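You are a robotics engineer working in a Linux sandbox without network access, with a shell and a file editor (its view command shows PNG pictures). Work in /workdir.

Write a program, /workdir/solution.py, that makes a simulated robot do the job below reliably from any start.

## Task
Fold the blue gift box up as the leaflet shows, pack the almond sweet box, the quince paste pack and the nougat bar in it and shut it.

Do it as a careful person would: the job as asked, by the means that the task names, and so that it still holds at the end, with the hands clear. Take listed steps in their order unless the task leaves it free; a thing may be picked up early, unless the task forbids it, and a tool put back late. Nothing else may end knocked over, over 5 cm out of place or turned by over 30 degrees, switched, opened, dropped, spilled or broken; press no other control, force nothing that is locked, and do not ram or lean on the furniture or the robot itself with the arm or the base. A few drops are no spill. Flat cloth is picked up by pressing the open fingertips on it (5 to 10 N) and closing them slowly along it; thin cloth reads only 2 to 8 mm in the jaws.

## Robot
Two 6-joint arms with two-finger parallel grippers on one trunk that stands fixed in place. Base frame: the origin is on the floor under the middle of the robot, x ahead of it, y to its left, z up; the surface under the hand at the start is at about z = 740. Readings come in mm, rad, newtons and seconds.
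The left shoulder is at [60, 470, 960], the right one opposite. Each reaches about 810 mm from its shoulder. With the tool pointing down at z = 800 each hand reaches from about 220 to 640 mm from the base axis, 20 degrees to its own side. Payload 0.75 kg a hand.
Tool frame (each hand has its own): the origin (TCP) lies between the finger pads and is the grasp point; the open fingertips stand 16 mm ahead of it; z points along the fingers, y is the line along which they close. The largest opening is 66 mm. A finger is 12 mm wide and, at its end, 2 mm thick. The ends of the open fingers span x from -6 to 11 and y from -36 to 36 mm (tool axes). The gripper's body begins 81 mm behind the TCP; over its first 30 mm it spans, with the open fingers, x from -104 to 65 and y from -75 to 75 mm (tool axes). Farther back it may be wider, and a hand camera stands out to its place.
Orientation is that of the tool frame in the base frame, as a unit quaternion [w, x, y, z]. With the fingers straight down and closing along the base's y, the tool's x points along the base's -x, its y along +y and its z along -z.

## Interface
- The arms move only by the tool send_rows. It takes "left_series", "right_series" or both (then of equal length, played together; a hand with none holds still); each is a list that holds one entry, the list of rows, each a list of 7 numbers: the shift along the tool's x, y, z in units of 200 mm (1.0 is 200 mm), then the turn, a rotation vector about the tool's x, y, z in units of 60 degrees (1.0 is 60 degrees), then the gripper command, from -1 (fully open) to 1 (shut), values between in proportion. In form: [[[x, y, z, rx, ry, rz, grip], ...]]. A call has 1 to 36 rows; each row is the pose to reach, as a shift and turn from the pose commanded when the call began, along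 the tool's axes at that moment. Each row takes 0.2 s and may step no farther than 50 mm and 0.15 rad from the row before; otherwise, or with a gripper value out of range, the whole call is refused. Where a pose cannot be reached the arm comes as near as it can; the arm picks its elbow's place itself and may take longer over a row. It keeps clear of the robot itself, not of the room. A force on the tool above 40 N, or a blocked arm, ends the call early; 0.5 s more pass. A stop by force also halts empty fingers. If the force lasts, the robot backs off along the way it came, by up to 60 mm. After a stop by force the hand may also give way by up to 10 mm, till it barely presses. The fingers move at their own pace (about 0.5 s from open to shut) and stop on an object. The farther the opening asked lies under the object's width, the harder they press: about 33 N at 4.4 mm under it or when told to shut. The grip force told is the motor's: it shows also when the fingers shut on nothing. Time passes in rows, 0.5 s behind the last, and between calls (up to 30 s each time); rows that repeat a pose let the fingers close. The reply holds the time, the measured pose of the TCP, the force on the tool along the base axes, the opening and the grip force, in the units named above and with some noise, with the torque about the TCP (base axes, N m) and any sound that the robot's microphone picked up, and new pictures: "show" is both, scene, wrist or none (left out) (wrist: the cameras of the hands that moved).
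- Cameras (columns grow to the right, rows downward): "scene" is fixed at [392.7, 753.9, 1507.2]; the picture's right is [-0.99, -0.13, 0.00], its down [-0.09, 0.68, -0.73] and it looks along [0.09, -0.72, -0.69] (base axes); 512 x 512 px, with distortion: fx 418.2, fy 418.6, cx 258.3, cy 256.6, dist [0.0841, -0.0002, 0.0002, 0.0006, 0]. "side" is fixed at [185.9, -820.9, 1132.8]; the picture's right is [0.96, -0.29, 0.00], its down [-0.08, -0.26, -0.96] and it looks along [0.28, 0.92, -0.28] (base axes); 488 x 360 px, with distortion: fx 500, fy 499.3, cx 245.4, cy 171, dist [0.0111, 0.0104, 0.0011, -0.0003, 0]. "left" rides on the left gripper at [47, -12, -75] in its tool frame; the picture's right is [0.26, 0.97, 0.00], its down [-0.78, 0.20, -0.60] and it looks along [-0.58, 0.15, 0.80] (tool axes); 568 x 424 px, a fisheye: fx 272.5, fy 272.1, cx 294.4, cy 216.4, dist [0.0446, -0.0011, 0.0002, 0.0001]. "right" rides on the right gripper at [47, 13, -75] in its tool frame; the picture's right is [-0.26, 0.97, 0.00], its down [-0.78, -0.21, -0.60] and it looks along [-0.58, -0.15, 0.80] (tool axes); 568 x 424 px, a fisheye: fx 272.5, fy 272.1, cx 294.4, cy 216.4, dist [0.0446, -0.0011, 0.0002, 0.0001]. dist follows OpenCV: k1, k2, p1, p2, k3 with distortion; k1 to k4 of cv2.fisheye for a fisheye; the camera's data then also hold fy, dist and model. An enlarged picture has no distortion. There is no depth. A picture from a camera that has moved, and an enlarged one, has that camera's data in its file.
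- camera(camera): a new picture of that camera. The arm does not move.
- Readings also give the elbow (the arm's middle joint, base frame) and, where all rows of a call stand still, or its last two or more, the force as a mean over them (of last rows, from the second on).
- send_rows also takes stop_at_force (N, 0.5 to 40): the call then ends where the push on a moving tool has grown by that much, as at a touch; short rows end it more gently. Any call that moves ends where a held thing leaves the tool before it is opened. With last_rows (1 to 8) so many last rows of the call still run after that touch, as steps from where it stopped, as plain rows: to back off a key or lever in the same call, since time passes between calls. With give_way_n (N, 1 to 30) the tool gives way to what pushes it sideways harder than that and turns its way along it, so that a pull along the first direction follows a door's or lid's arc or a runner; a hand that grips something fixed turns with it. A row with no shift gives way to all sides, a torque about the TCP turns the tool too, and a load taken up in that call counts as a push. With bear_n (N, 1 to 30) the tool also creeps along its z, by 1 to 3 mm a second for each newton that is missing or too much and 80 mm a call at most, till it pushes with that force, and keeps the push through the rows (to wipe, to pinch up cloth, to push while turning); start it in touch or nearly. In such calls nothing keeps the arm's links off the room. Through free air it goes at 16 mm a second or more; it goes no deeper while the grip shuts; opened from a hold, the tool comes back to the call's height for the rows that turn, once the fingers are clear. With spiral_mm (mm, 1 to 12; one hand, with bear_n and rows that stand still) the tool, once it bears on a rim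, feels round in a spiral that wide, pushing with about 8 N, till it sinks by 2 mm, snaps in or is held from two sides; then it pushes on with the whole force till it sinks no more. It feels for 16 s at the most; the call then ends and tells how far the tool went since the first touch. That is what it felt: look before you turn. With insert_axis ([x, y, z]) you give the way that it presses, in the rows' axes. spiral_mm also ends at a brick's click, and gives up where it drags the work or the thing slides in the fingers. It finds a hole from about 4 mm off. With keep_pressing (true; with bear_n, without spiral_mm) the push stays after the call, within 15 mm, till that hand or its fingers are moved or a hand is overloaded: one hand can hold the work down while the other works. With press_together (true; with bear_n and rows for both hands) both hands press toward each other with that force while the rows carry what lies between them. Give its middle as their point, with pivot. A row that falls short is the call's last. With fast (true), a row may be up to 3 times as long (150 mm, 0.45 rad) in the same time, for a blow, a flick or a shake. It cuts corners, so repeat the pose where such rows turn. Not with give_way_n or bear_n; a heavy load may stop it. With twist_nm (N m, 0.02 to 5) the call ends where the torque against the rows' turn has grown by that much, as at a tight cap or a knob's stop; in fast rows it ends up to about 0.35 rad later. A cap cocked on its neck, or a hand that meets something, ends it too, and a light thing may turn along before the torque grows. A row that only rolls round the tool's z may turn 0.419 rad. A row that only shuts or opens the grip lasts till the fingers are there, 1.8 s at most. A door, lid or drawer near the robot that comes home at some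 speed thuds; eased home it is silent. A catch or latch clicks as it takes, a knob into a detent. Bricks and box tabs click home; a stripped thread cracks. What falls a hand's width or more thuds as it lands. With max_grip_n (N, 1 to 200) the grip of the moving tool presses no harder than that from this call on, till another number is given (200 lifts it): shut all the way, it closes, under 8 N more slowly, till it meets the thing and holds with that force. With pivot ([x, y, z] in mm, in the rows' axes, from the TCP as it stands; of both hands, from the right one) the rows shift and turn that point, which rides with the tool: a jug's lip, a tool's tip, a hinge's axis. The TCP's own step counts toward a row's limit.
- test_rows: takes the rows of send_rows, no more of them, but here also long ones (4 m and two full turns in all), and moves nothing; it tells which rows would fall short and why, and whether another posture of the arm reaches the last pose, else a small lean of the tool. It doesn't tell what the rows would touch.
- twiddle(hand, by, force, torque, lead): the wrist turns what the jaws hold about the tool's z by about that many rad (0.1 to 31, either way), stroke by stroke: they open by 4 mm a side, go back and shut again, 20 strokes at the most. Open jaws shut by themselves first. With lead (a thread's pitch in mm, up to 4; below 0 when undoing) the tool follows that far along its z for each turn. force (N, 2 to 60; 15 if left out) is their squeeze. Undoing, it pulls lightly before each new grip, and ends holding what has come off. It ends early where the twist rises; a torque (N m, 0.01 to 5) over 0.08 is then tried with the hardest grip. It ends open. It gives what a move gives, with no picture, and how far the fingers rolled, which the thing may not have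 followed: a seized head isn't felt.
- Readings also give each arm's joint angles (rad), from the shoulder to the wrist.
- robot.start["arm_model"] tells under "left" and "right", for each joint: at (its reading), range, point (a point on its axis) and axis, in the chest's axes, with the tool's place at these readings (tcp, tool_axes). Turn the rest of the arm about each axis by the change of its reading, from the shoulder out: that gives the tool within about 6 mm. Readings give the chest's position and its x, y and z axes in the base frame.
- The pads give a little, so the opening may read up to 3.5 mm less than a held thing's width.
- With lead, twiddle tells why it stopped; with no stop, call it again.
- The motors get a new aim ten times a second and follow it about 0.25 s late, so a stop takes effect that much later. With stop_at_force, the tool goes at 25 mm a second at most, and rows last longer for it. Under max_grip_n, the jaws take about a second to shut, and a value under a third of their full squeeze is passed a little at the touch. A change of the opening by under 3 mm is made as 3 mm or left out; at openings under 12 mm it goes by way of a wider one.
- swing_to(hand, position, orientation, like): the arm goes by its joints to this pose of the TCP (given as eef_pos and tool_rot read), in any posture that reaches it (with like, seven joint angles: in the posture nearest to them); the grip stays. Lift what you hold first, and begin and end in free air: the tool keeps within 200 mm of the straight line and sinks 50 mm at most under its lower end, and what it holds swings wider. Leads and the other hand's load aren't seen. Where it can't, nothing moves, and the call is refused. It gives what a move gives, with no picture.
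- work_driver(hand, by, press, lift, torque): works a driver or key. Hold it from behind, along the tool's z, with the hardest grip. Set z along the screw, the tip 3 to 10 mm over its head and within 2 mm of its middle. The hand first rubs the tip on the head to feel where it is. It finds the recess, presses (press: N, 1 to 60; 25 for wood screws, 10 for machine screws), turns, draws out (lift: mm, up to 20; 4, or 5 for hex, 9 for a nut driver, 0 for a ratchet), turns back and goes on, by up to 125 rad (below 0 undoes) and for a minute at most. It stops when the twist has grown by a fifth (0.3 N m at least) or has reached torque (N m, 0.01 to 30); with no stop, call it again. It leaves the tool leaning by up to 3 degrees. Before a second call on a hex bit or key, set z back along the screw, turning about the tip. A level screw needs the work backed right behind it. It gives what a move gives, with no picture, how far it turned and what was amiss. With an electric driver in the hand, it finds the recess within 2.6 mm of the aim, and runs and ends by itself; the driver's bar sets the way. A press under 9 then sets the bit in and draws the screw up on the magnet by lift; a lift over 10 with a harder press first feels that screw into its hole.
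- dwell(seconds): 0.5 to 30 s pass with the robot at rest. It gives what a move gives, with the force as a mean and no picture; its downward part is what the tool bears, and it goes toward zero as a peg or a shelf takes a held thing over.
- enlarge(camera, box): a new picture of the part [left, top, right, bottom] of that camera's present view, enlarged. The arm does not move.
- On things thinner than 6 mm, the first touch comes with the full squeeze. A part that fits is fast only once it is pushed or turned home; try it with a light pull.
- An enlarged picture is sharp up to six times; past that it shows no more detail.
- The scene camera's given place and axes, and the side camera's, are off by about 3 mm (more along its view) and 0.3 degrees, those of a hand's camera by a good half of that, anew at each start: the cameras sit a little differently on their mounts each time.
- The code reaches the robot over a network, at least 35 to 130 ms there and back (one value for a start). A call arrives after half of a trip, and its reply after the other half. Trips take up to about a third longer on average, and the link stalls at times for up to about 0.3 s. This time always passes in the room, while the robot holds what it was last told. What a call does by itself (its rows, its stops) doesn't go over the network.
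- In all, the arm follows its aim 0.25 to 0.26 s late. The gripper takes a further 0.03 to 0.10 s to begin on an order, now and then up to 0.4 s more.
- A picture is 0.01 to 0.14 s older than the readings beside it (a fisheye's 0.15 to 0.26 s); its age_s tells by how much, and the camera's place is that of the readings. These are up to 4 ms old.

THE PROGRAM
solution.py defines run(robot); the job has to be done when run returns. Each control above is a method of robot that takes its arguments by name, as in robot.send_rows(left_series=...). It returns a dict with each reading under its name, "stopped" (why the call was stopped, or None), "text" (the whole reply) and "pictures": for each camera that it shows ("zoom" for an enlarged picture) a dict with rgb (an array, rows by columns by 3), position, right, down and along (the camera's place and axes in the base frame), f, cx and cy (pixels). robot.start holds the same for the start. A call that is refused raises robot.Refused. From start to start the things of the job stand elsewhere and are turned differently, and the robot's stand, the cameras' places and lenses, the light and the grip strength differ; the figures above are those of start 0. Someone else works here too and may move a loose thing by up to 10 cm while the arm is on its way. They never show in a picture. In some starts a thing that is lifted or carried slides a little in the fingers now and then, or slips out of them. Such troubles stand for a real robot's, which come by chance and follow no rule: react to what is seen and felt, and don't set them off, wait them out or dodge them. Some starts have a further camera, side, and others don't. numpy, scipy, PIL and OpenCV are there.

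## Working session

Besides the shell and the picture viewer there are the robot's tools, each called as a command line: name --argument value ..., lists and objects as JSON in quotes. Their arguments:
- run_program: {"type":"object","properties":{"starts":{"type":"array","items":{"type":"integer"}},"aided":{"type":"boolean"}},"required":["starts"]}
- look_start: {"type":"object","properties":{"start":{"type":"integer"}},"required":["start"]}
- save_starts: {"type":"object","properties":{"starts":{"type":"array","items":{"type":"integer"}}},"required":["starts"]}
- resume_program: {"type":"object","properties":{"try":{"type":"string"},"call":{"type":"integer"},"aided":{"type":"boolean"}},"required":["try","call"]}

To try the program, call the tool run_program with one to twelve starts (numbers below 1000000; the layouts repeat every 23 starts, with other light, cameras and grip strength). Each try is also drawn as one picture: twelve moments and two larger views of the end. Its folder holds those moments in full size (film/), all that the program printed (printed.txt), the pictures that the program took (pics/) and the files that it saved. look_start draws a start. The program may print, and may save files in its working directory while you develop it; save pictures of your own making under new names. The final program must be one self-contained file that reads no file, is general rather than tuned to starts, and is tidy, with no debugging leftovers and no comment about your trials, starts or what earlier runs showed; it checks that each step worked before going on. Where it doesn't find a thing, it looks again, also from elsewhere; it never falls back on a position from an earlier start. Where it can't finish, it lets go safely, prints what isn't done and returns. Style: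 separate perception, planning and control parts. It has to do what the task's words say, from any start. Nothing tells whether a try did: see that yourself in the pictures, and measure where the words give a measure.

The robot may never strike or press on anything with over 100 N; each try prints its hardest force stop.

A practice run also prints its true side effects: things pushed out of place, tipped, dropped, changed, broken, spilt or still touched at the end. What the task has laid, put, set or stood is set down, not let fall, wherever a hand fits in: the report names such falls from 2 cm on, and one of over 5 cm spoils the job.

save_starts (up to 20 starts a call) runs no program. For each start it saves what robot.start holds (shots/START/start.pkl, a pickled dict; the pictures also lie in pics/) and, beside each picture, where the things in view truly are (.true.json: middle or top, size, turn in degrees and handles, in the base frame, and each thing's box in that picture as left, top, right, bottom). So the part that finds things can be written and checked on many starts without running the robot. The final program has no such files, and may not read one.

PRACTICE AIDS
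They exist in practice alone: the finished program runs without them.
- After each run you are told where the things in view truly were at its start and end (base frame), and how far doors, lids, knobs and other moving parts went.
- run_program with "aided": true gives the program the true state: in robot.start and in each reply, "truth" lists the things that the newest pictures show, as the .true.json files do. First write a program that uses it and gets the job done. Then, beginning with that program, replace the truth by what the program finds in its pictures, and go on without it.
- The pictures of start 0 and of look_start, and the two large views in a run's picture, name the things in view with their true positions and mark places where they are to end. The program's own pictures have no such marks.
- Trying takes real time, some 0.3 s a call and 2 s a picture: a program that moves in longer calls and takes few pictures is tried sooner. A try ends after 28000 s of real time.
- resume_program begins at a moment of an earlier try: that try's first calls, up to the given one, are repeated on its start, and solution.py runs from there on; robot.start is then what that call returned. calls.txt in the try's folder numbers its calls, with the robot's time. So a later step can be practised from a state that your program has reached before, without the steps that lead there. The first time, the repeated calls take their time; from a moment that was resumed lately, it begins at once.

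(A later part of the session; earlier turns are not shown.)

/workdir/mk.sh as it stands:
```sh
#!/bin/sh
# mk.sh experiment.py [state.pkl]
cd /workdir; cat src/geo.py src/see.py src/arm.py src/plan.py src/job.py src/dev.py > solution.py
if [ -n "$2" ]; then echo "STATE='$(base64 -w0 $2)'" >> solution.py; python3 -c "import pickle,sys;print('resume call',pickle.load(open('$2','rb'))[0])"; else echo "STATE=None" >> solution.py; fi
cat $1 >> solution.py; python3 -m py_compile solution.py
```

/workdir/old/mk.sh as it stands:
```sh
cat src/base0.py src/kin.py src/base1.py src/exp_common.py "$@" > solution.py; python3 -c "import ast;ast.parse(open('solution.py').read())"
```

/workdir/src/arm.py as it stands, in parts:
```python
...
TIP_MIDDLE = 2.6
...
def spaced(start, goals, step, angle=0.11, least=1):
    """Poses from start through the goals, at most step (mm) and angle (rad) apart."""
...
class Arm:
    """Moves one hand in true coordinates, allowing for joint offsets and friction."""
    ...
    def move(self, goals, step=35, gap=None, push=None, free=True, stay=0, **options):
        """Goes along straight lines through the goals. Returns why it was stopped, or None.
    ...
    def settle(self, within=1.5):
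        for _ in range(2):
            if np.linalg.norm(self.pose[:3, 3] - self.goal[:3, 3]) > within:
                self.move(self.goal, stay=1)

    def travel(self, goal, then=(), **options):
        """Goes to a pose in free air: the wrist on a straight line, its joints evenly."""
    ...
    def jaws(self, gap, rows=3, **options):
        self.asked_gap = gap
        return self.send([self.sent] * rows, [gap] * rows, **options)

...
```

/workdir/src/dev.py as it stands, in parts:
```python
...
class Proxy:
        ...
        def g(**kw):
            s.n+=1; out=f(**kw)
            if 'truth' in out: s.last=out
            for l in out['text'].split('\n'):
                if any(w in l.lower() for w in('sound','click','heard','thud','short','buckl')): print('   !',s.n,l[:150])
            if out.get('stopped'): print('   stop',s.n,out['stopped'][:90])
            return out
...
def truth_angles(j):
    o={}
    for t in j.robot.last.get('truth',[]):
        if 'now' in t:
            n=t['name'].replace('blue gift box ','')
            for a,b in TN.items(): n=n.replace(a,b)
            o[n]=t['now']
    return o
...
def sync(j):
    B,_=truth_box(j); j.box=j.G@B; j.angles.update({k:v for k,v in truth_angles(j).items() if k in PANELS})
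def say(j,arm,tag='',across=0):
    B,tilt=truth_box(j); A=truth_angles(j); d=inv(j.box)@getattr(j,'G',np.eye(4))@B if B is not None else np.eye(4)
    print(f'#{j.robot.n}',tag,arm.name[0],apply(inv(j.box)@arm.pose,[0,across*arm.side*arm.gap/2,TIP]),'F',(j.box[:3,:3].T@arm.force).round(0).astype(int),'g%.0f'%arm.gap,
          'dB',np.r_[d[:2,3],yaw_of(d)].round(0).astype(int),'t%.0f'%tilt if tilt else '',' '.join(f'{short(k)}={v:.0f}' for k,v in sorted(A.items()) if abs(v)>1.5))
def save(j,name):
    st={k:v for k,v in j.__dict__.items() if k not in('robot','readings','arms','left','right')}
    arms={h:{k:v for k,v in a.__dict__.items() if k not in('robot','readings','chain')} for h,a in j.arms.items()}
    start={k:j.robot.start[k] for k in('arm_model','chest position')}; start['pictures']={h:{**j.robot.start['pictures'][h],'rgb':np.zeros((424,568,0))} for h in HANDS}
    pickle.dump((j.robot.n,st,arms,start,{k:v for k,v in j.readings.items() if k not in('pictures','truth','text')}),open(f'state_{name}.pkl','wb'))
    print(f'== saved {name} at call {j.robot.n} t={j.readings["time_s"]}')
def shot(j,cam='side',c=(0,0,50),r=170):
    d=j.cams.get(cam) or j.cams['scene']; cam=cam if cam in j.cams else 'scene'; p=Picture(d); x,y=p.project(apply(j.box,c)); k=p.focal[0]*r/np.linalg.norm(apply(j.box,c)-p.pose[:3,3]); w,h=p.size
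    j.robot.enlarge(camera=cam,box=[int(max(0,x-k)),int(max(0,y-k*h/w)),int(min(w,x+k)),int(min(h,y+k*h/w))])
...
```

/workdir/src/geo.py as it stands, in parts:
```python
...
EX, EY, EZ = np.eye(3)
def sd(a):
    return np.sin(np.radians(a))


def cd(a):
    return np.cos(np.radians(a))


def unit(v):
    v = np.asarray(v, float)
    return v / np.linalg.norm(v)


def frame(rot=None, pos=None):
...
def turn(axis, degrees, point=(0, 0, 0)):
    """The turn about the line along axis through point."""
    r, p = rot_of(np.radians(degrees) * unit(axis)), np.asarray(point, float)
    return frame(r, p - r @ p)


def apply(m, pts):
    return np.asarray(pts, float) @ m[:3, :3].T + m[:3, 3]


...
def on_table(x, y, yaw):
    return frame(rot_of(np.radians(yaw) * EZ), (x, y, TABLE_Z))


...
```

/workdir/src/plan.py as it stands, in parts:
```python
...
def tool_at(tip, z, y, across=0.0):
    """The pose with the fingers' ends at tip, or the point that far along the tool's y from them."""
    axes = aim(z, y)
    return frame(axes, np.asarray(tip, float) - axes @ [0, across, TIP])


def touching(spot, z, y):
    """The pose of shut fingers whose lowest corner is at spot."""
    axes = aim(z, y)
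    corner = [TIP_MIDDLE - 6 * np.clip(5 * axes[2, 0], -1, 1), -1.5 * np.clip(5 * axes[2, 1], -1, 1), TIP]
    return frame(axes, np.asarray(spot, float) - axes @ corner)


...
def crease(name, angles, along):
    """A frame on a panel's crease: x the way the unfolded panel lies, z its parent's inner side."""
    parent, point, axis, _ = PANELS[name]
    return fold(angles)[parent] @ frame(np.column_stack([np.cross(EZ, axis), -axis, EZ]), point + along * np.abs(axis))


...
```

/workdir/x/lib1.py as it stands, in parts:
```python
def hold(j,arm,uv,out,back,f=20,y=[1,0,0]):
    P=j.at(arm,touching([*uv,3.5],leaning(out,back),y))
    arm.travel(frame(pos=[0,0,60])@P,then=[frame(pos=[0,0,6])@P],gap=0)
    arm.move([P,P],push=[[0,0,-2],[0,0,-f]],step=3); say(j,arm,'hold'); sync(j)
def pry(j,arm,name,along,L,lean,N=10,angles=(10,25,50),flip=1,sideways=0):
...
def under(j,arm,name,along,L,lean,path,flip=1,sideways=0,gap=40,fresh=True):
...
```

resume_program --try "023_start0" --call 79 --aided true

```text
start 0: the program ran to its end; ended at 141 s after 5 calls; force stops 0; side effects: sweet box is still touched; sweet box left dust is still touched; picture: runs/025_start0/film.png
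truly, at the start (base frame, mm): blue gift box middle [377.0, 130.0, 741.0], turned -90.0 degrees; almond sweet box middle [588.0, -241.0, 761.0], turned -126.0 degrees; blue gift box inside top [381.0, 130.0, 743.0], turned -90.0 degrees; quince paste pack middle [520.0, -186.0, 761.0], turned -135.0 degrees; nougat bar middle [457.0, -137.0, 762.0], turned -125.0 degrees; blue gift box front wall middle [289.0, 129.0, 741.0], turned to 0.0 degrees (shut 90.0, open 0.0); blue gift box left front ear middle [289.0, 239.0, 741.0], turned to -0.0 degrees (shut 90.0, open 0.0); blue gift box left outer wall middle [376.0, 250.0, 741.0], turned to -0.0 degrees (shut 90.0, open 0.0); blue gift box right front ear middle [291.0, 19.0, 741.0], turned to -0.0 degrees (shut 90.0, open 0.0); blue gift box back wall middle [465.0, 131.0, 741.0], turned to -0.0 degrees (shut 90.0, open 0.0); blue gift box right outer wall middle [378.0, 10.0, 741.0], turned to -0.0 degrees (shut 90.0, open 0.0); blue gift box left wall top middle [375.0, 285.0, 741.0], turned to 0.0 degrees (shut 90.0, open 0.0); blue gift box left back ear middle [462.0, 241.0, 741.0], turned to 0.0 degrees (shut 90.0, open 0.0); blue gift box right wall top middle [378.0, -25.0, 741.0], turned to 0.0 degrees (shut 90.0, open 0.0); blue gift box right back ear middle [464.0, 21.0, 741.0], turned to 0.0 degrees (shut 90.0, open 0.0); blue gift box left inner wall middle [375.0, 319.0, 741.0], turned to 0.0 degrees (shut 90.0, open 0.0)
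truly, at the end (base frame, mm): blue gift box middle [374.0, 139.0, 741.0], turned -88.0 degrees; almond sweet box middle [588.0, -241.0, 761.0], turned -126.0 degrees; quince paste pack middle [520.0, -186.0, 761.0], turned -135.0 degrees; nougat bar middle [457.0, -137.0, 762.0], turned -125.0 degrees; blue gift box left lid wing middle [477.0, 232.0, 835.0], turned to 56.3 degrees (shut 90.0, open 0.0); blue gift box front wall middle [286.0, 135.0, 742.0], turned to 0.1 degrees (shut 90.0, open 0.0); blue gift box right outer wall middle [379.0, 19.0, 742.0], turned to 0.1 degrees (shut 90.0, open 0.0); blue gift box right front ear middle [292.0, 26.0, 742.0], turned to 0.1 degrees (shut 90.0, open 0.0); blue gift box left back ear middle [452.0, 252.0, 758.0], turned to 0.0 degrees (shut 90.0, open 0.0); blue gift box lid middle [499.0, 143.0, 829.0], turned to 40.3 degrees (shut 90.0, open 0.0); blue gift box right wall top middle [380.0, -16.0, 742.0], turned to -0.0 degrees (shut 90.0, open 0.0); blue gift box back wall middle [457.0, 142.0, 759.0], turned to 33.3 degrees (shut 90.0, open 0.0); blue gift box tuck flap middle [522.0, 144.0, 908.0], turned to -0.0 degrees (shut 90.0, open 0.0); blue gift box right back ear middle [460.0, 32.0, 758.0], turned to 0.6 degrees (shut 90.0, open 0.0); blue gift box left outer wall middle [370.0, 259.0, 741.0], turned to 0.0 degrees (shut 90.0, open 0.0); blue gift box right inner wall middle [381.0, -50.0, 742.0], turned to -0.0 degrees (shut 90.0, open 0.0)
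truly, parts that move: blue gift box front wall turns from 90 (shut) to 0 (open) degrees: 0 at the start, 0 to 0.1 on the way, 0.1 at the end; blue gift box left front ear turns from 90 (shut) to 0 (open) degrees: -0 at the start, -0 to -0 on the way, 0 at the end; blue gift box left outer wall turns from 90 (shut) to 0 (open) degrees: -0 at the start, -0 to -0 on the way, 0 at the end; blue gift box right front ear turns from 90 (shut) to 0 (open) degrees: -0 at the start, -0 to 0.1 on the way, 0.1 at the end; blue gift box back wall turns from 90 (shut) to 0 (open) degrees: -0 at the start, -0 to 48.6 on the way, 33.3 at the end; blue gift box right outer wall turns from 90 (shut) to 0 (open) degrees: -0 at the start, -0 to 0.1 on the way, 0.1 at the end; blue gift box left wall top turns from 90 (shut) to 0 (open) degrees: 0 at the start, 0 to 0 on the way, 0 at the end; blue gift box left back ear turns from 90 (shut) to 0 (open) degrees: 0 at the start, 0 to 0 on the way, 0 at the end
#80 35/-10 l [159.1  92.3  80.4] F [-6  2  0] g2 dB [-1  1  0]  back=32 LW=58 lid=-7
-6.8 [0.05, -0.32, -0.04] 32.8
#81 35/-25 l [169.5  92.8  65.2] F [-6  2 -3] g2 dB [-1  1  0]  back=30 LW=58 lid=-18
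-17.7 [0.02, -0.61, 0.02] 33.1
#82 35/-42 l [177.5  93.2  45.6] F [-7  1 -3] g2 dB [-1  1  0]  back=28 LW=59 lid=-32
-31.8 [0.06, -0.65, -0.09] 33.3
#83 35/0 l [149.3  93.6  88.2] F [ 6 -1 -2] g2 dB [-1  1  1]  back=31 LW=57 lid=5
5.4 [0.27, 0.11, -0.35] 33.6
#84 35/40 l [107.7  93.  104.7] F [1 0 4] g2 dB [-1  1  1]  back=33 LW=56 lid=40
40.3 [0.38, 0.29, -0.15] 32.6
```

```bash
cd /workdir
cat >> x/lib1.py <<'E'
def drag(j,arm,uv,roll,path,f=15):
    H=tool_at([*uv,3],-EZ,[-sd(roll),cd(roll),0])@frame(pos=[-TIP_MIDDLE,0,0])
    P=j.box@H
    arm.travel(frame(pos=[0,0,70])@P,then=[frame(pos=[0,0,8])@P],gap=66)
    arm.move([P,P],push=[[0,0,-2],[0,0,-f]],step=3); say(j,arm,'press')
    for B in path:
        G=[b@H for b in spaced(j.box,[B],20,.12)]; D=np.diff([g[:3,3] for g in [arm.goal]+G],axis=0)
        arm.move(G,push=[.55*f*unit(d)-f*EZ for d in D],step=20); j.box=B; say(j,arm,'drag')
    arm.move([arm.goal,frame(pos=[0,0,60])@arm.goal]); say(j,arm,'up'); sync(j)
E
cat x/lib1.py - > x/e8.py <<'E'
def experiment(j):
    L,R=j.left,j.right
    drag(j,L,(0,130),90,[on_table(335,265,0),on_table(335,265,30)])
    if not j.robot.last.get('truth'): j.box=on_table(335,265,30)
    drag(j,L,(175,60),90,[on_table(335,265,60),on_table(350,240,90),on_table(390,165,90)])
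    save(j,'y90')
    hold(j,R,(-25,-15),0,-35,y=[0,1,0])
    O=pry(j,L,'tuck',15,56.4,15,angles=(15,32))
    L.move([L.goal,O(65,32),O(72,25),O(70,15,15)],step=8); say(j,L,'off',1); save(j,'pried')
E
sh mk.sh x/e8.py runs/017_start0/state_survey.pkl; python3 tools/dry.py
```

```text
resume call 47
press; drag; drag; up; press; drag;    DRY left UNREACH q[ 10  20 140   0  20 180] 0 | left UNREACH q[ 10  10 140   0  20 190] 0 | left UNREACH q[ 10  10 150   0  20 200] 0 | left hous/plat 11
drag;    DRY left UNREACH q[ 20  10 140   0  20 200] 0 | left hous/plat 18 | left UNREACH q[ 20  20 140   0  20 200] 0 | left UNREACH q[ 30  20 130   0  30 210] 0
drag;    DRY left UNREACH q[ 30  20 130   0  30 210] 0 | left UNREACH q[ 30  10 130   0  30 210] 0 | left UNREACH q[ 30  10 130   0  40 210] 0
up; == saved y90 at call 58 t=23.699999999999964
   DRY right UNREACH q[ 60  70  40  20  40 -50] 0
   DRY right UNREACH q[ 60  70  40  20  40 -50] 0
hold;    DRY left UNREACH q[ 30  10 130   0  40 200] 0 | left UNREACH q[ 20  10 130   0  40 190] 0 | left UNREACH q[ 20  10 130   0  40 180] 0 | left UNREACH q[ 20  10 130   0  40 170] 0
in; load; 15; 32; off; == saved pried at call 69 t=48.2000000000001
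```

```bash
cd /workdir && cat >> x/lib1.py <<'E'
def hold2(j,arm,uv,least=0,az=None,f=20,roll=1):
    spot=apply(j.box,[*uv,3.5]); to=arm.chain.points[1]-spot
    d=unit(to*[1,1,0]) if az is None else j.box[:3,:3]@[cd(az),sd(az),0]
    for lean in range(least,52,2):
        z=-(sd(lean)*d+cd(lean)*EZ)
        if np.linalg.norm(to+216*z)<560: break
    y=np.cross(EZ,d)*roll
    P=touching(spot,z,y)
    arm.travel(frame(pos=[0,0,60])@P,then=[frame(pos=[0,0,6])@P],gap=0)
    arm.move([P,P],push=[[0,0,-2],[0,0,-f]],step=3); say(j,arm,f'hold{lean}'); sync(j)
E
cat x/lib1.py - > x/e8.py <<'E'
def experiment(j):
    L,R=j.left,j.right
    drag(j,L,(0,130),-90,[on_table(335,265,0),on_table(335,265,30)])
    drag(j,L,(175,30),-90,[on_table(335,265,60),on_table(350,240,90),on_table(390,165,90)])
    save(j,'y90')
    hold2(j,R,(-25,10),roll=-1)
    O=pry(j,L,'tuck',10,56.4,15,angles=(15,32))
    L.move([L.goal,O(65,32),O(72,25),O(70,15,15)],step=8); say(j,L,'off',1); save(j,'pried')
E
sh mk.sh x/e8.py runs/017_start0/state_survey.pkl; python3 tools/dry.py
```

```text
resume call 47
press; drag; drag; up; press; drag; drag; drag; up; == saved y90 at call 58 t=23.899999999999963
hold38; in; load; 15; 32; off; == saved pried at call 68 t=41.90000000000002
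```

resume_program --try "017_start0" --call 47 --aided true

```text
start 0: the program ran to its end; ended at 124 s after 21 calls; force stops 0; side effects: none; picture: runs/026_start0/film.png
truly, at the start (base frame, mm): blue gift box middle [377.0, 130.0, 741.0], turned -90.0 degrees; almond sweet box middle [588.0, -241.0, 761.0], turned -126.0 degrees; blue gift box inside top [381.0, 130.0, 743.0], turned -90.0 degrees; quince paste pack middle [520.0, -186.0, 761.0], turned -135.0 degrees; nougat bar middle [457.0, -137.0, 762.0], turned -125.0 degrees; blue gift box front wall middle [289.0, 129.0, 741.0], turned to 0.0 degrees (shut 90.0, open 0.0); blue gift box left front ear middle [289.0, 239.0, 741.0], turned to -0.0 degrees (shut 90.0, open 0.0); blue gift box left outer wall middle [376.0, 250.0, 741.0], turned to -0.0 degrees (shut 90.0, open 0.0); blue gift box right front ear middle [291.0, 19.0, 741.0], turned to -0.0 degrees (shut 90.0, open 0.0); blue gift box back wall middle [465.0, 131.0, 741.0], turned to -0.0 degrees (shut 90.0, open 0.0); blue gift box right outer wall middle [378.0, 10.0, 741.0], turned to -0.0 degrees (shut 90.0, open 0.0); blue gift box left wall top middle [375.0, 285.0, 741.0], turned to 0.0 degrees (shut 90.0, open 0.0); blue gift box left back ear middle [462.0, 241.0, 741.0], turned to 0.0 degrees (shut 90.0, open 0.0); blue gift box right wall top middle [378.0, -25.0, 741.0], turned to 0.0 degrees (shut 90.0, open 0.0); blue gift box right back ear middle [464.0, 21.0, 741.0], turned to 0.0 degrees (shut 90.0, open 0.0); blue gift box left inner wall middle [375.0, 319.0, 741.0], turned to 0.0 degrees (shut 90.0, open 0.0)
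truly, at the end (base frame, mm): blue gift box middle [283.0, 158.0, 742.0], turned -30.0 degrees; almond sweet box middle [588.0, -241.0, 761.0], turned -126.0 degrees; blue gift box inside top [285.0, 161.0, 743.0], turned -30.0 degrees; quince paste pack middle [520.0, -186.0, 761.0], turned -135.0 degrees; nougat bar middle [457.0, -137.0, 762.0], turned -125.0 degrees; blue gift box tuck flap middle [412.0, 380.0, 742.0], turned to -0.0 degrees (shut 90.0, open 0.0); blue gift box back wall middle [327.0, 234.0, 742.0], turned to -0.1 degrees (shut 90.0, open 0.0); blue gift box front wall middle [239.0, 82.0, 742.0], turned to 0.3 degrees (shut 90.0, open 0.0); blue gift box left outer wall middle [179.0, 218.0, 741.0], turned to -0.2 degrees (shut 90.0, open 0.0); blue gift box lid middle [370.0, 309.0, 742.0], turned to 0.1 degrees (shut 90.0, open 0.0); blue gift box right outer wall middle [387.0, 98.0, 742.0], turned to 0.0 degrees (shut 90.0, open 0.0); blue gift box left back ear middle [231.0, 288.0, 742.0], turned to 0.5 degrees (shut 90.0, open 0.0); blue gift box left front ear middle [145.0, 138.0, 742.0], turned to 0.3 degrees (shut 90.0, open 0.0); blue gift box left wall top middle [149.0, 235.0, 741.0], turned to 0.1 degrees (shut 90.0, open 0.0); blue gift box right back ear middle [422.0, 178.0, 742.0], turned to 0.6 degrees (shut 90.0, open 0.0); blue gift box right front ear middle [335.0, 28.0, 742.0], turned to 0.3 degrees (shut 90.0, open 0.0)
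truly, parts that move: blue gift box front wall turns from 90 (shut) to 0 (open) degrees: 0 at the start, 0 to 0.3 on the way, 0.3 at the end; blue gift box left front ear turns from 90 (shut) to 0 (open) degrees: -0 at the start, -0 to 0.3 on the way, 0.3 at the end; blue gift box left outer wall turns from 90 (shut) to 0 (open) degrees: -0 at the start, -0.7 to 0.1 on the way, -0.2 at the end; blue gift box right front ear turns from 90 (shut) to 0 (open) degrees: -0 at the start, -0 to 0.3 on the way, 0.3 at the end; blue gift box back wall turns from 90 (shut) to 0 (open) degrees: -0 at the start, -0.2 to -0 on the way, -0.1 at the end; blue gift box right outer wall turns from 90 (shut) to 0 (open) degrees: -0 at the start, -0 to 0.1 on the way, 0 at the end; blue gift box left wall top turns from 90 (shut) to 0 (open) degrees: 0 at the start, 0 to 0.8 on the way, 0.1 at the end; blue gift box left back ear turns from 90 (shut) to 0 (open) degrees: 0 at the start, 0 to 0.5 on the way, 0.5 at the end
#49 press l [ -0.9 128.4   2.7] F [-1  3 26] g66 dB [0 0 0]  
#50 drag l [  0.6 124.3   3. ] F [ 5 -9 16] g66 dB [  5 -11  -1]  
#51 drag l [ -1.2 127.3   2.9] F [ 9 -4 17] g66 dB [-11  -5  -8]  
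#52 up l [  0.4 126.5  61.2] F [-1  0 -3] g66 dB [-12  -5  -8]  
#54 press l [174.4  28.1   2.8] F [-2  0 25] g66 dB [1 0 0]  
#55 drag l [171.2  29.4   3. ] F [  1 -12  18] g66 dB [ -3  51 -16]  
#56 drag l [173.2  29.7   2.9] F [  3 -12  19] g66 dB [ 12  94 -30]  
#57 drag l [174.   22.8   3. ] F [ 8  5 18] g66 dB [ 19  96 -31]  
#58 up l [173.9  27.3  62.5] F [ 0  0 -4] g66 dB [ 18  97 -31]  
== saved y90 at call 58 t=105.6
   ! 60 right hand out of reach, approached as far as the arm can: row 1 (row 1: the arm would meet the robot's body; short by 13.0 mm and 0.017 rad)
#60 hold32 r [-19.5   7.1  11.9] F [-11  -3   2] g0 dB [0 0 0]  
#64 in l [288.9   7.7   0.8] F [ 8 -4  1] g66 dB [0 0 0]  
#65 load l [279.9   7.8   0.9] F [ 7 -2  4] g66 dB [-6  0  0]  
#66 15 l [257.1  10.   11.2] F [ 2 -5 -3] g66 dB [-26  -1   1]  
#67 32 l [253.8  11.2  24.9] F [ 2 -4 -3] g66 dB [-26  -1   1]  
#68 off l [293.    6.6  35.5] F [-1  1 -2] g66 dB [-26  -1   1]  
== saved pried at call 68 t=123.9
```

```bash
cd /workdir && sed -i 's/def drag(j,arm,uv,roll,path,f=15):/def drag(j,arm,uv,roll,path,f=15,gap=60):/; s/then=\[frame(pos=\[0,0,8\])@P\],gap=66)$/then=[frame(pos=[0,0,8])@P],gap=gap)/' x/lib1.py && cat x/lib1.py - > x/e8.py <<'E'
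def experiment(j):
    L,R=j.left,j.right
    drag(j,L,(176,95),-90,[on_table(335,265,0),on_table(335,265,30),on_table(390,165,90)])
    drag(j,L,(176,95),-90,[on_table(390,165,90)])
    save(j,'y90')
    hold2(j,R,(-25,0),roll=-1)
    O=pry(j,L,'tuck',0,56.4,15,angles=(15,32))
    L.move([L.goal,O(65,32),O(72,25),O(70,15,15)],step=8); say(j,L,'off',1); save(j,'pried')
E
sh mk.sh x/e8.py runs/017_start0/state_survey.pkl; python3 tools/dry.py
```

```text
resume call 47
press; drag; drag; drag; up; press; Traceback (most recent call last):
  File "solution.py", line 752, in run
    try: experiment(j)
         ~~~~~~~~~~^^^
  File "solution.py", line 805, in experiment
    drag(j,L,(176,95),-90,[on_table(390,165,90)])
    ~~~~^^^^^^^^^^^^^^^^^^^^^^^^^^^^^^^^^^^^^^^^^
  File "solution.py", line 790, in drag
    arm.move(G,push=[.55*f*unit(d)-f*EZ for d in D],step=20); j.box=B; say(j,arm,'drag')
    ~~~~~~~~^^^^^^^^^^^^^^^^^^^^^^^^^^^^^^^^^^^^^^^^^^^^^^^^
  File "solution.py", line 523, in move
    part = spaced(start, [goal], step, least=int(np.linalg.norm(force - before) / 3))
                                             ~~~^^^^^^^^^^^^^^^^^^^^^^^^^^^^^^^^^^^^
ValueError: cannot convert float NaN to integer
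solution.py:23: RuntimeWarning: invalid value encountered in divide
  return v / np.linalg.norm(v)
```

resume_program --try "017_start0" --call 47 --aided true

```text
start 0: the program ran to its end; ended at 122 s after 19 calls; force stops 0; side effects: sweet box is still touched; picture: runs/027_start0/film.png
truly, at the start (base frame, mm): blue gift box middle [377.0, 130.0, 741.0], turned -90.0 degrees; almond sweet box middle [588.0, -241.0, 761.0], turned -126.0 degrees; blue gift box inside top [381.0, 130.0, 743.0], turned -90.0 degrees; quince paste pack middle [520.0, -186.0, 761.0], turned -135.0 degrees; nougat bar middle [457.0, -137.0, 762.0], turned -125.0 degrees; blue gift box front wall middle [289.0, 129.0, 741.0], turned to 0.0 degrees (shut 90.0, open 0.0); blue gift box left front ear middle [289.0, 239.0, 741.0], turned to -0.0 degrees (shut 90.0, open 0.0); blue gift box left outer wall middle [376.0, 250.0, 741.0], turned to -0.0 degrees (shut 90.0, open 0.0); blue gift box right front ear middle [291.0, 19.0, 741.0], turned to -0.0 degrees (shut 90.0, open 0.0); blue gift box back wall middle [465.0, 131.0, 741.0], turned to -0.0 degrees (shut 90.0, open 0.0); blue gift box right outer wall middle [378.0, 10.0, 741.0], turned to -0.0 degrees (shut 90.0, open 0.0); blue gift box left wall top middle [375.0, 285.0, 741.0], turned to 0.0 degrees (shut 90.0, open 0.0); blue gift box left back ear middle [462.0, 241.0, 741.0], turned to 0.0 degrees (shut 90.0, open 0.0); blue gift box right wall top middle [378.0, -25.0, 741.0], turned to 0.0 degrees (shut 90.0, open 0.0); blue gift box right back ear middle [464.0, 21.0, 741.0], turned to 0.0 degrees (shut 90.0, open 0.0); blue gift box left inner wall middle [375.0, 319.0, 741.0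], turned to 0.0 degrees (shut 90.0, open 0.0)
truly, at the end (base frame, mm): blue gift box middle [383.0, 160.0, 741.0], turned -4.0 degrees; almond sweet box middle [588.0, -241.0, 761.0], turned -126.0 degrees; blue gift box inside top [383.0, 164.0, 743.0], turned -4.0 degrees; quince paste pack middle [520.0, -186.0, 761.0], turned -135.0 degrees; nougat bar middle [457.0, -137.0, 762.0], turned -125.0 degrees; blue gift box tuck flap middle [400.0, 416.0, 743.0], turned to 1.2 degrees (shut 90.0, open 0.0); blue gift box front wall middle [376.0, 72.0, 741.0], turned to 0.0 degrees (shut 90.0, open 0.0); blue gift box lid middle [395.0, 334.0, 742.0], turned to 0.3 degrees (shut 90.0, open 0.0); blue gift box back wall middle [389.0, 248.0, 741.0], turned to -0.0 degrees (shut 90.0, open 0.0); blue gift box left outer wall middle [263.0, 168.0, 742.0], turned to 0.0 degrees (shut 90.0, open 0.0); blue gift box right outer wall middle [502.0, 151.0, 741.0], turned to 0.0 degrees (shut 90.0, open 0.0); blue gift box left front ear middle [267.0, 81.0, 742.0], turned to 0.2 degrees (shut 90.0, open 0.0); blue gift box right front ear middle [486.0, 66.0, 742.0], turned to 0.0 degrees (shut 90.0, open 0.0); blue gift box right lid wing middle [495.0, 327.0, 742.0], turned to 0.1 degrees (shut 90.0, open 0.0); blue gift box left lid wing middle [295.0, 341.0, 742.0], turned to 0.0 degrees (shut 90.0, open 0.0); blue gift box left wall top middle [228.0, 170.0, 742.0], turned to -0.0 degrees (shut 90.0, open 0.0)
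truly, parts that move: blue gift box front wall turns from 90 (shut) to 0 (open) degrees: 0 at the start, 0 to 0 on the way, 0 at the end; blue gift box left front ear turns from 90 (shut) to 0 (open) degrees: -0 at the start, -0 to 0.2 on the way, 0.2 at the end; blue gift box left outer wall turns from 90 (shut) to 0 (open) degrees: -0 at the start, -0 to 0.1 on the way, 0 at the end; blue gift box right front ear turns from 90 (shut) to 0 (open) degrees: -0 at the start, -0 to -0 on the way, 0 at the end; blue gift box back wall turns from 90 (shut) to 0 (open) degrees: -0 at the start, -0.1 to 2.4 on the way, -0 at the end; blue gift box right outer wall turns from 90 (shut) to 0 (open) degrees: -0 at the start, -0 to -0 on the way, 0 at the end; blue gift box left wall top turns from 90 (shut) to 0 (open) degrees: 0 at the start, 0 to 0 on the way, -0 at the end; blue gift box left back ear turns from 90 (shut) to 0 (open) degrees: 0 at the start, 0 to 0.4 on the way, 0.4 at the end
#49 press l [175.7  92.8   2.8] F [-6  4 25] g59 dB [1 0 0]  
#50 drag l [175.9  92.5   3.1] F [ 6 -8 15] g60 dB [ 29 -44  11]  
#51 drag l [171.7  90.1   3.1] F [ 6 -9 18] g60 dB [ 17 -38   8]  
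#52 drag l [175.1  93.1   3.2] F [ 5 -7 15] g61 dB [-1 10 -5]  
#53 up l [174.2  90.1  61.9] F [ 0  0 -4] g60 dB [-2  9 -4]  
#55 press l [176.   92.7   2.9] F [ 1 -1 21] g60 dB [0 0 0]  
#56 drag l [178.8  91.9   2.8] F [ 9 -8 25] g58 dB [-2  8 -4]  
#57 up l [174.6  91.3  60.8] F [ 0  0 -4] g60 dB [-4 10 -4]  
== saved y90 at call 57 t=102.8
#59 hold36 r [-18.4  -3.9   9.1] F [-11   4  34] g0 dB [1 0 0]  
#62 in l [290.5  -3.1   0.3] F [ 7 -1  8] g66 dB [0 0 0]  
#63 load l [286.1  -3.1   0.6] F [9 0 6] g66 dB [0 0 0]  
#64 15 l [285.2  -2.8  13. ] F [10 -3 -3] g66 dB [ 0 -1  0]  lid=2
#65 32 l [283.8  -2.7  27.3] F [12 -2 -3] g66 dB [ 0 -1  0]  back=2 lid=6
#66 off l [297.2  -3.6  34.2] F [-1  1 -3] g66 dB [ 0 -1  0]  
== saved pried at call 66 t=121.6
```

```bash
cd /workdir && cat x/lib1.py - > x/e9.py <<'E'
def experiment(j):
    L,R=j.left,j.right
    hold2(j,R,(-35,0),roll=-1)
    O=pry(j,L,'lid',0,166.4,15,N=7,angles=(6,15,28))
    L.move([L.goal,O(178,28),O(185,24),O(190,10,10)],step=10); say(j,L,'off',1); save(j,'pried')
    def T(u,z,lean,gap=60): return j.box@tool_at([u,0,z],[-sd(lean),0,-cd(lean)],[cd(lean),0,-sd(lean)],gap/2)@frame(pos=[-TIP_MIDDLE,0,0])
    X=j.box[:3,0]
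    L.move([T(305,25,30),T(298,10,50)],gap=60); L.settle(); say(j,L,'behind',1)
    L.move([T(296,3,50),T(276,3,50)],step=4); say(j,L,'under',1)
    L.move([T(268,30,56),T(255,68,65)],step=8); say(j,L,'lift',1)
    def G(th,al,s=90,up=0): return j.box@crease('lid',{'back':th},0)@turn(-EY,al-th)@tool_at([s,0,up],-EX,-EZ)@frame(pos=[-TIP_MIDDLE,0,0])
    L.move(G(12,25,up=28),step=8); say(j,L,'in',1)
    L.move([G(12,25,up=g/2-1.5) for g in(45,30,15,3)],gap=[45,30,15,0],stay=3); say(j,L,'grip'); save(j,'grip')
    for th,al in((30,28),(60,28),(90,28),(115,28),(138,28),(110,35),(86,35)):
        if L.move([G(a,al) for a in np.linspace(truth_angles(j).get('back',th),th,5)[1:]],step=8,free=False): break
        say(j,L,f'{th}/{al-th}')
        if th==138: shot(j,c=(50,0,50))
    L.move([G(86,35,up=-g/2+1.5) for g in(15,30,40)],gap=[15,30,40]); L.move(G(86,35,200,-10),step=15); say(j,L,'off'); shot(j,c=(50,0,50)); save(j,'back')
E
sh mk.sh x/e9.py runs/027_start0/state_y90.pkl; python3 tools/dry.py
```

```text
resume call 57
hold34; in; load; 6; 15; 28; off; == saved pried at call 68 t=21.49999999999997
behind; under; lift; in; grip; == saved grip at call 75 t=33.399999999999956
30/-2; 60/-32; 90/-62; 115/-87; 138/-110; 110/-75; 86/-51; off; == saved back at call 86 t=50.500000000000135
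```

resume_program --try "027_start0" --call 57 --aided true

```text
start 0: the program ran to its end; ended at 171 s after 28 calls; force stops 0; side effects: sweet box is still touched; picture: runs/028_start0/film.png
truly, at the start (base frame, mm): blue gift box middle [377.0, 130.0, 741.0], turned -90.0 degrees; almond sweet box middle [588.0, -241.0, 761.0], turned -126.0 degrees; blue gift box inside top [381.0, 130.0, 743.0], turned -90.0 degrees; quince paste pack middle [520.0, -186.0, 761.0], turned -135.0 degrees; nougat bar middle [457.0, -137.0, 762.0], turned -125.0 degrees; blue gift box front wall middle [289.0, 129.0, 741.0], turned to 0.0 degrees (shut 90.0, open 0.0); blue gift box left front ear middle [289.0, 239.0, 741.0], turned to -0.0 degrees (shut 90.0, open 0.0); blue gift box left outer wall middle [376.0, 250.0, 741.0], turned to -0.0 degrees (shut 90.0, open 0.0); blue gift box right front ear middle [291.0, 19.0, 741.0], turned to -0.0 degrees (shut 90.0, open 0.0); blue gift box back wall middle [465.0, 131.0, 741.0], turned to -0.0 degrees (shut 90.0, open 0.0); blue gift box right outer wall middle [378.0, 10.0, 741.0], turned to -0.0 degrees (shut 90.0, open 0.0); blue gift box left wall top middle [375.0, 285.0, 741.0], turned to 0.0 degrees (shut 90.0, open 0.0); blue gift box left back ear middle [462.0, 241.0, 741.0], turned to 0.0 degrees (shut 90.0, open 0.0); blue gift box right wall top middle [378.0, -25.0, 741.0], turned to 0.0 degrees (shut 90.0, open 0.0); blue gift box right back ear middle [464.0, 21.0, 741.0], turned to 0.0 degrees (shut 90.0, open 0.0); blue gift box left inner wall middle [375.0, 319.0, 741.0], turned to 0.0 degrees (shut 90.0, open 0.0)
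truly, at the end (base frame, mm): blue gift box middle [383.0, 162.0, 741.0], turned -4.0 degrees; almond sweet box middle [588.0, -241.0, 761.0], turned -126.0 degrees; blue gift box inside top [384.0, 166.0, 743.0], turned -4.0 degrees; quince paste pack middle [520.0, -186.0, 761.0], turned -135.0 degrees; nougat bar middle [457.0, -137.0, 762.0], turned -125.0 degrees; blue gift box front wall middle [377.0, 74.0, 742.0], turned to 0.2 degrees (shut 90.0, open 0.0); blue gift box left front ear middle [268.0, 83.0, 742.0], turned to 0.2 degrees (shut 90.0, open 0.0); blue gift box right front ear middle [487.0, 68.0, 742.0], turned to 0.0 degrees (shut 90.0, open 0.0); blue gift box back wall middle [389.0, 250.0, 742.0], turned to 0.0 degrees (shut 90.0, open 0.0); blue gift box left outer wall middle [264.0, 170.0, 742.0], turned to 0.0 degrees (shut 90.0, open 0.0); blue gift box right outer wall middle [503.0, 153.0, 742.0], turned to 0.0 degrees (shut 90.0, open 0.0); blue gift box left wall top middle [229.0, 173.0, 742.0], turned to -0.0 degrees (shut 90.0, open 0.0); blue gift box right wall top middle [538.0, 151.0, 742.0], turned to 0.1 degrees (shut 90.0, open 0.0); blue gift box left back ear middle [280.0, 256.0, 742.0], turned to 0.4 degrees (shut 90.0, open 0.0); blue gift box right back ear middle [499.0, 241.0, 742.0], turned to 0.0 degrees (shut 90.0, open 0.0); blue gift box tuck flap middle [401.0, 418.0, 742.0], turned to 1.2 degrees (shut 90.0, open 0.0)
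truly, parts that move: blue gift box front wall turns from 90 (shut) to 0 (open) degrees: 0 at the start, 0 to 0.2 on the way, 0.2 at the end; blue gift box left front ear turns from 90 (shut) to 0 (open) degrees: -0 at the start, -0 to 0.2 on the way, 0.2 at the end; blue gift box left outer wall turns from 90 (shut) to 0 (open) degrees: -0 at the start, -0 to 0.1 on the way, 0 at the end; blue gift box right front ear turns from 90 (shut) to 0 (open) degrees: -0 at the start, -0 to -0 on the way, 0 at the end; blue gift box back wall turns from 90 (shut) to 0 (open) degrees: -0 at the start, -0.1 to 9.7 on the way, 0 at the end; blue gift box right outer wall turns from 90 (shut) to 0 (open) degrees: -0 at the start, -0 to -0 on the way, 0 at the end; blue gift box left wall top turns from 90 (shut) to 0 (open) degrees: 0 at the start, 0 to 0 on the way, -0 at the end; blue gift box left back ear turns from 90 (shut) to 0 (open) degrees: 0 at the start, 0 to 0.4 on the way, 0.4 at the end
#59 hold34 r [-27.6  -4.4   8.7] F [-13   4  31] g0 dB [ 2 -1  0]  
#62 in l [292.8   0.1   0.7] F [8 2 9] g66 dB [0 0 0]  
#63 load l [292.8   0.1   0.6] F [ 8 -2  8] g66 dB [0 0 0]  
#64 6 l [285.8   2.3  16.2] F [ 4 -3 -4] g66 dB [0 0 0]  back=2 lid=2
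#65 15 l [282.5   1.8  41.4] F [ 5  1 -4] g66 dB [0 0 0]  back=6 lid=6
#66 28 l [272.4   1.9  76. ] F [ 6  1 -4] g66 dB [0 0 0]  back=10 lid=12 tuck=4
#67 off l [313.2   0.9  42.9] F [ 0 -1  2] g66 dB [0 0 0]  
== saved pried at call 67 t=124.6
#70 behind l [297.4  -1.6   9.9] F [ 1 -3 -4] g60 dB [0 0 0]  
#71 under l [286.4  -3.    2.3] F [ 7 -3 -4] g60 dB [0 0 0]  
#72 lift l [250.6  -3.8  69.7] F [-1  1 -4] g60 dB [0 0 0]  
#73 in l [198.7  -1.2  51.1] F [0 0 2] g60 dB [0 0 0]  
#74 grip l [200.8  -5.1  52.1] F [-1  3  2] g0 dB [0 0 0]  
== saved grip at call 74 t=137.2
#75 30/-2 l [189.6  -0.2  75.6] F [ 2 -3 -4] g0 dB [0 0 0]  
#76 60/-32 l [168.3   0.2  97.7] F [ 1 -5 -3] g0 dB [0 0 0]  
#77 90/-62 l [135.5  -0.2 105.6] F [ 0 -4 -4] g0 dB [0 0 0]  
#78 115/-87 l [109.9  -0.6 100.6] F [ 1 -1  2] g0 dB [1 0 0]  
#79 138/-110 l [90.   0.2 86.3] F [1 4 3] g0 dB [1 0 0]  
#81 110/-75 l [109.3   0.4 112.3] F [ 0 -1  1] g0 dB [1 0 0]  
#82 86/-51 l [135.    0.5 115. ] F [ 2 -4 -3] g0 dB [1 0 0]  
#84 off l [229.9  -2.8 170.7] F [-1 -1 -3] g40 dB [1 0 0]  
== saved back at call 85 t=171.3
```

```bash
cd /workdir && sed -i 's/angles=(6,15,28))/angles=(28,42,55))/; s/L.move(\[L.goal,O(178,28),O(185,24),O(190,10,10)\],step=10)/L.move([L.goal,O(182,55),O(195,45),O(200,25),O(200,10,10)],step=15)/; s/L.move(\[T(296,3,50),T(276,3,50)\],step=4)/L.move([T(296,4,50),T(268,4,50)],step=5)/; s/T(268,30,56),T(255,68,65)/T(262,30,56),T(250,64,65)/' x/e9.py; sh mk.sh x/e9.py runs/027_start0/state_y90.pkl; python3 tools/dry.py
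```

```text
resume call 57
hold34; in; load; 28; 42; 55; off; == saved pried at call 68 t=25.09999999999996
behind; under; lift; in; grip; == saved grip at call 75 t=36.99999999999999
30/-2; 60/-32; 90/-62; 115/-87; 138/-110; 110/-75; 86/-51; off; == saved back at call 86 t=54.10000000000017
```

resume_program --try "027_start0" --call 57 --aided true

```text
start 0: the program ran to its end; ended at 158 s after 27 calls; force stops 0; side effects: sweet box is still touched; picture: runs/029_start0/film.png
truly, at the start (base frame, mm): blue gift box middle [377.0, 130.0, 741.0], turned -90.0 degrees; almond sweet box middle [588.0, -241.0, 761.0], turned -126.0 degrees; blue gift box inside top [381.0, 130.0, 743.0], turned -90.0 degrees; quince paste pack middle [520.0, -186.0, 761.0], turned -135.0 degrees; nougat bar middle [457.0, -137.0, 762.0], turned -125.0 degrees; blue gift box front wall middle [289.0, 129.0, 741.0], turned to 0.0 degrees (shut 90.0, open 0.0); blue gift box left front ear middle [289.0, 239.0, 741.0], turned to -0.0 degrees (shut 90.0, open 0.0); blue gift box left outer wall middle [376.0, 250.0, 741.0], turned to -0.0 degrees (shut 90.0, open 0.0); blue gift box right front ear middle [291.0, 19.0, 741.0], turned to -0.0 degrees (shut 90.0, open 0.0); blue gift box back wall middle [465.0, 131.0, 741.0], turned to -0.0 degrees (shut 90.0, open 0.0); blue gift box right outer wall middle [378.0, 10.0, 741.0], turned to -0.0 degrees (shut 90.0, open 0.0); blue gift box left wall top middle [375.0, 285.0, 741.0], turned to 0.0 degrees (shut 90.0, open 0.0); blue gift box left back ear middle [462.0, 241.0, 741.0], turned to 0.0 degrees (shut 90.0, open 0.0); blue gift box right wall top middle [378.0, -25.0, 741.0], turned to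 0.0 degrees (shut 90.0, open 0.0); blue gift box right back ear middle [464.0, 21.0, 741.0], turned to 0.0 degrees (shut 90.0, open 0.0); blue gift box left inner wall middle [375.0, 319.0, 741.0], turned to 0.0 degrees (shut 90.0, open 0.0)
truly, at the end (base frame, mm): blue gift box middle [384.0, 159.0, 741.0], turned -5.0 degrees; almond sweet box middle [588.0, -241.0, 761.0], turned -126.0 degrees; blue gift box inside top [384.0, 163.0, 743.0], turned -5.0 degrees; quince paste pack middle [520.0, -186.0, 761.0], turned -135.0 degrees; nougat bar middle [457.0, -137.0, 762.0], turned -125.0 degrees; blue gift box front wall middle [377.0, 72.0, 742.0], turned to 0.1 degrees (shut 90.0, open 0.0); blue gift box tuck flap middle [402.0, 382.0, 825.0], turned to 0.4 degrees (shut 90.0, open 0.0); blue gift box back wall middle [389.0, 232.0, 769.0], turned to 58.6 degrees (shut 90.0, open 0.0); blue gift box left front ear middle [267.0, 82.0, 742.0], turned to 0.2 degrees (shut 90.0, open 0.0); blue gift box right front ear middle [486.0, 64.0, 742.0], turned to 0.0 degrees (shut 90.0, open 0.0); blue gift box left outer wall middle [264.0, 169.0, 742.0], turned to 0.0 degrees (shut 90.0, open 0.0); blue gift box right outer wall middle [503.0, 149.0, 741.0], turned to 0.0 degrees (shut 90.0, open 0.0); blue gift box lid middle [395.0, 302.0, 807.0], turned to -46.2 degrees (shut 90.0, open 0.0); blue gift box left back ear middle [280.0, 240.0, 767.0], turned to -0.1 degrees (shut 90.0, open 0.0); blue gift box right back ear middle [499.0, 222.0, 767.0], turned to -0.1 degrees (shut 90.0, open 0.0); blue gift box left wall top middle [229.0, 172.0, 742.0], turned to -0.0 degrees (shut 90.0, open 0.0)
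truly, parts that move: blue gift box front wall turns from 90 (shut) to 0 (open) degrees: 0 at the start, 0 to 0.1 on the way, 0.1 at the end; blue gift box left front ear turns from 90 (shut) to 0 (open) degrees: -0 at the start, -0 to 0.2 on the way, 0.2 at the end; blue gift box left outer wall turns from 90 (shut) to 0 (open) degrees: -0 at the start, -0 to -0 on the way, 0 at the end; blue gift box right front ear turns from 90 (shut) to 0 (open) degrees: -0 at the start, -0 to -0 on the way, 0 at the end; blue gift box back wall turns from 90 (shut) to 0 (open) degrees: -0 at the start, -0.1 to 134.1 on the way, 58.6 at the end; blue gift box right outer wall turns from 90 (shut) to 0 (open) degrees: -0 at the start, -0 to -0 on the way, 0 at the end; blue gift box left wall top turns from 90 (shut) to 0 (open) degrees: 0 at the start, 0 to 0 on the way, -0 at the end; blue gift box left back ear turns from 90 (shut) to 0 (open) degrees: 0 at the start, -0.1 to 0.4 on the way, -0.1 at the end
#59 hold34 r [-27.9  -3.6   8.7] F [-5  0 32] g0 dB [1 0 0]  
#62 in l [291.3  -1.9   0.7] F [7 0 8] g66 dB [0 0 0]  
#63 load l [291.3  -1.9   0.7] F [ 7 -1  6] g66 dB [0 0 0]  
#64 28 l [271.8  -0.6  77.4] F [ 7  2 -2] g66 dB [0 0 0]  back=10 lid=12 tuck=5
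#65 42 l [251.1  -0.7 110.4] F [7 0 0] g66 dB [0 0 0]  back=7 lid=28 tuck=7
#66 55 l [222.3  -1.3 134.6] F [ 4 -2  0] g66 dB [0 0 0]  back=2 lid=48 tuck=7
#67 off l [321.8   0.9  43.6] F [-1  1  1] g66 dB [0 0 0]  lid=16
== saved pried at call 67 t=128.3
#69 behind l [297.1  -2.7   9.4] F [ 0 -4 -5] g60 dB [0 0 0]  lid=16
#70 under l [268.3  -1.2   3.6] F [ 1 -4 -4] g60 dB [0 0 0]  lid=16
#71 lift l [251.2  -4.6  62.9] F [ 0  1 -4] g60 dB [0 0 0]  back=2 lid=23
#72 in l [201.3  -2.4  52.2] F [1 0 2] g60 dB [ 0 -1  0]  back=4 lid=27
#73 grip l [202.5  -3.5  51.9] F [-1  5  2] g2 dB [ 0 -1  0]  back=7 lid=20
== saved grip at call 73 t=140.0
#74 30/-2 l [194.4  -3.6  71.9] F [ 4 -4 -9] g3 dB [ 0 -1  0]  back=15 lid=19
#75 60/-32 l [181.5  -3.4  95.9] F [12 -3 -3] g4 dB [0 0 0]  back=31 lid=9 tuck=-6
#76 90/-62 l [167.5  -7.  110.2] F [24  6 11] g6 dB [-1 -1 -1]  back=38 lid=10 tuck=-13
#77 115/-87 l [115.2  -7.8 104. ] F [ 4 -3  6] g2 dB [-1 -2 -1]  back=111 lid=-83
#78 138/-110 l [94.4 -7.7 90. ] F [3 0 6] g2 dB [-1 -2 -1]  back=134 lid=-106
#80 110/-75 l [113.3  -7.5 115.2] F [ 1 -6 -2] g2 dB [-1 -2 -1]  back=107 lid=-72
#81 86/-51 l [137.3  -7.  118.1] F [ 0 -2 -3] g2 dB [-1 -2 -1]  back=85 lid=-50
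#83 off l [230.5  -2.5 171.1] F [-1  0 -3] g40 dB [-1 -2 -1]  back=59 lid=-46
== saved back at call 84 t=158.0
```

```bash
cd /workdir && cat x/lib1.py - > x/e10.py <<'E'
def experiment(j):
    L,R=j.left,j.right
    def G(th,al,s=90,up=0): return j.box@crease('lid',{'back':th},0)@turn(-EY,al-th)@tool_at([s,0,up],-EX,-EZ)@frame(pos=[-TIP_MIDDLE,0,0])
    X=j.box[:3,0]; t0,a0=12,25
    def go(th,al,pull=0,perp=0):
        nonlocal t0,a0
        S=np.linspace(0,1,int(max(abs(th-t0),abs(al-a0))/7)+2)[1:]; T=t0+S*(th-t0); A=a0+S*(al-a0); t0,a0=th,al
        L.move([G(t,a) for t,a in zip(T,A)],push=[pull*(cd(a)*X+sd(a)*EZ)+perp*(cd(t)*EZ-sd(t)*X) for t,a in zip(T,A)],step=10); say(j,L,f'{th}/{al-th}')
    def free(th,al):
        go(th,al); L.jaws(60); say(j,L,'free'); j.robot.dwell(seconds=3); say(j,L,'later'); L.jaws(0)
    go(35,35,3,1.5); go(55,35,3,2); go(60,22,2,2); go(90,25,0,3); go(135,35,0,3)
    free(80,35)
    go(135,35,0,3); j.robot.dwell(seconds=6); free(80,35)
    go(155,45,0,3); free(95,45)
E
sh mk.sh x/e10.py runs/029_start0/state_grip.pkl; python3 tools/dry.py
```

```text
resume call 73
35/0; 55/-20; 60/-38; 90/-65; 135/-100; 80/-45; free; later; 135/-100; 80/-45; free; later; 155/-110; 95/-50; free; later; 
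```

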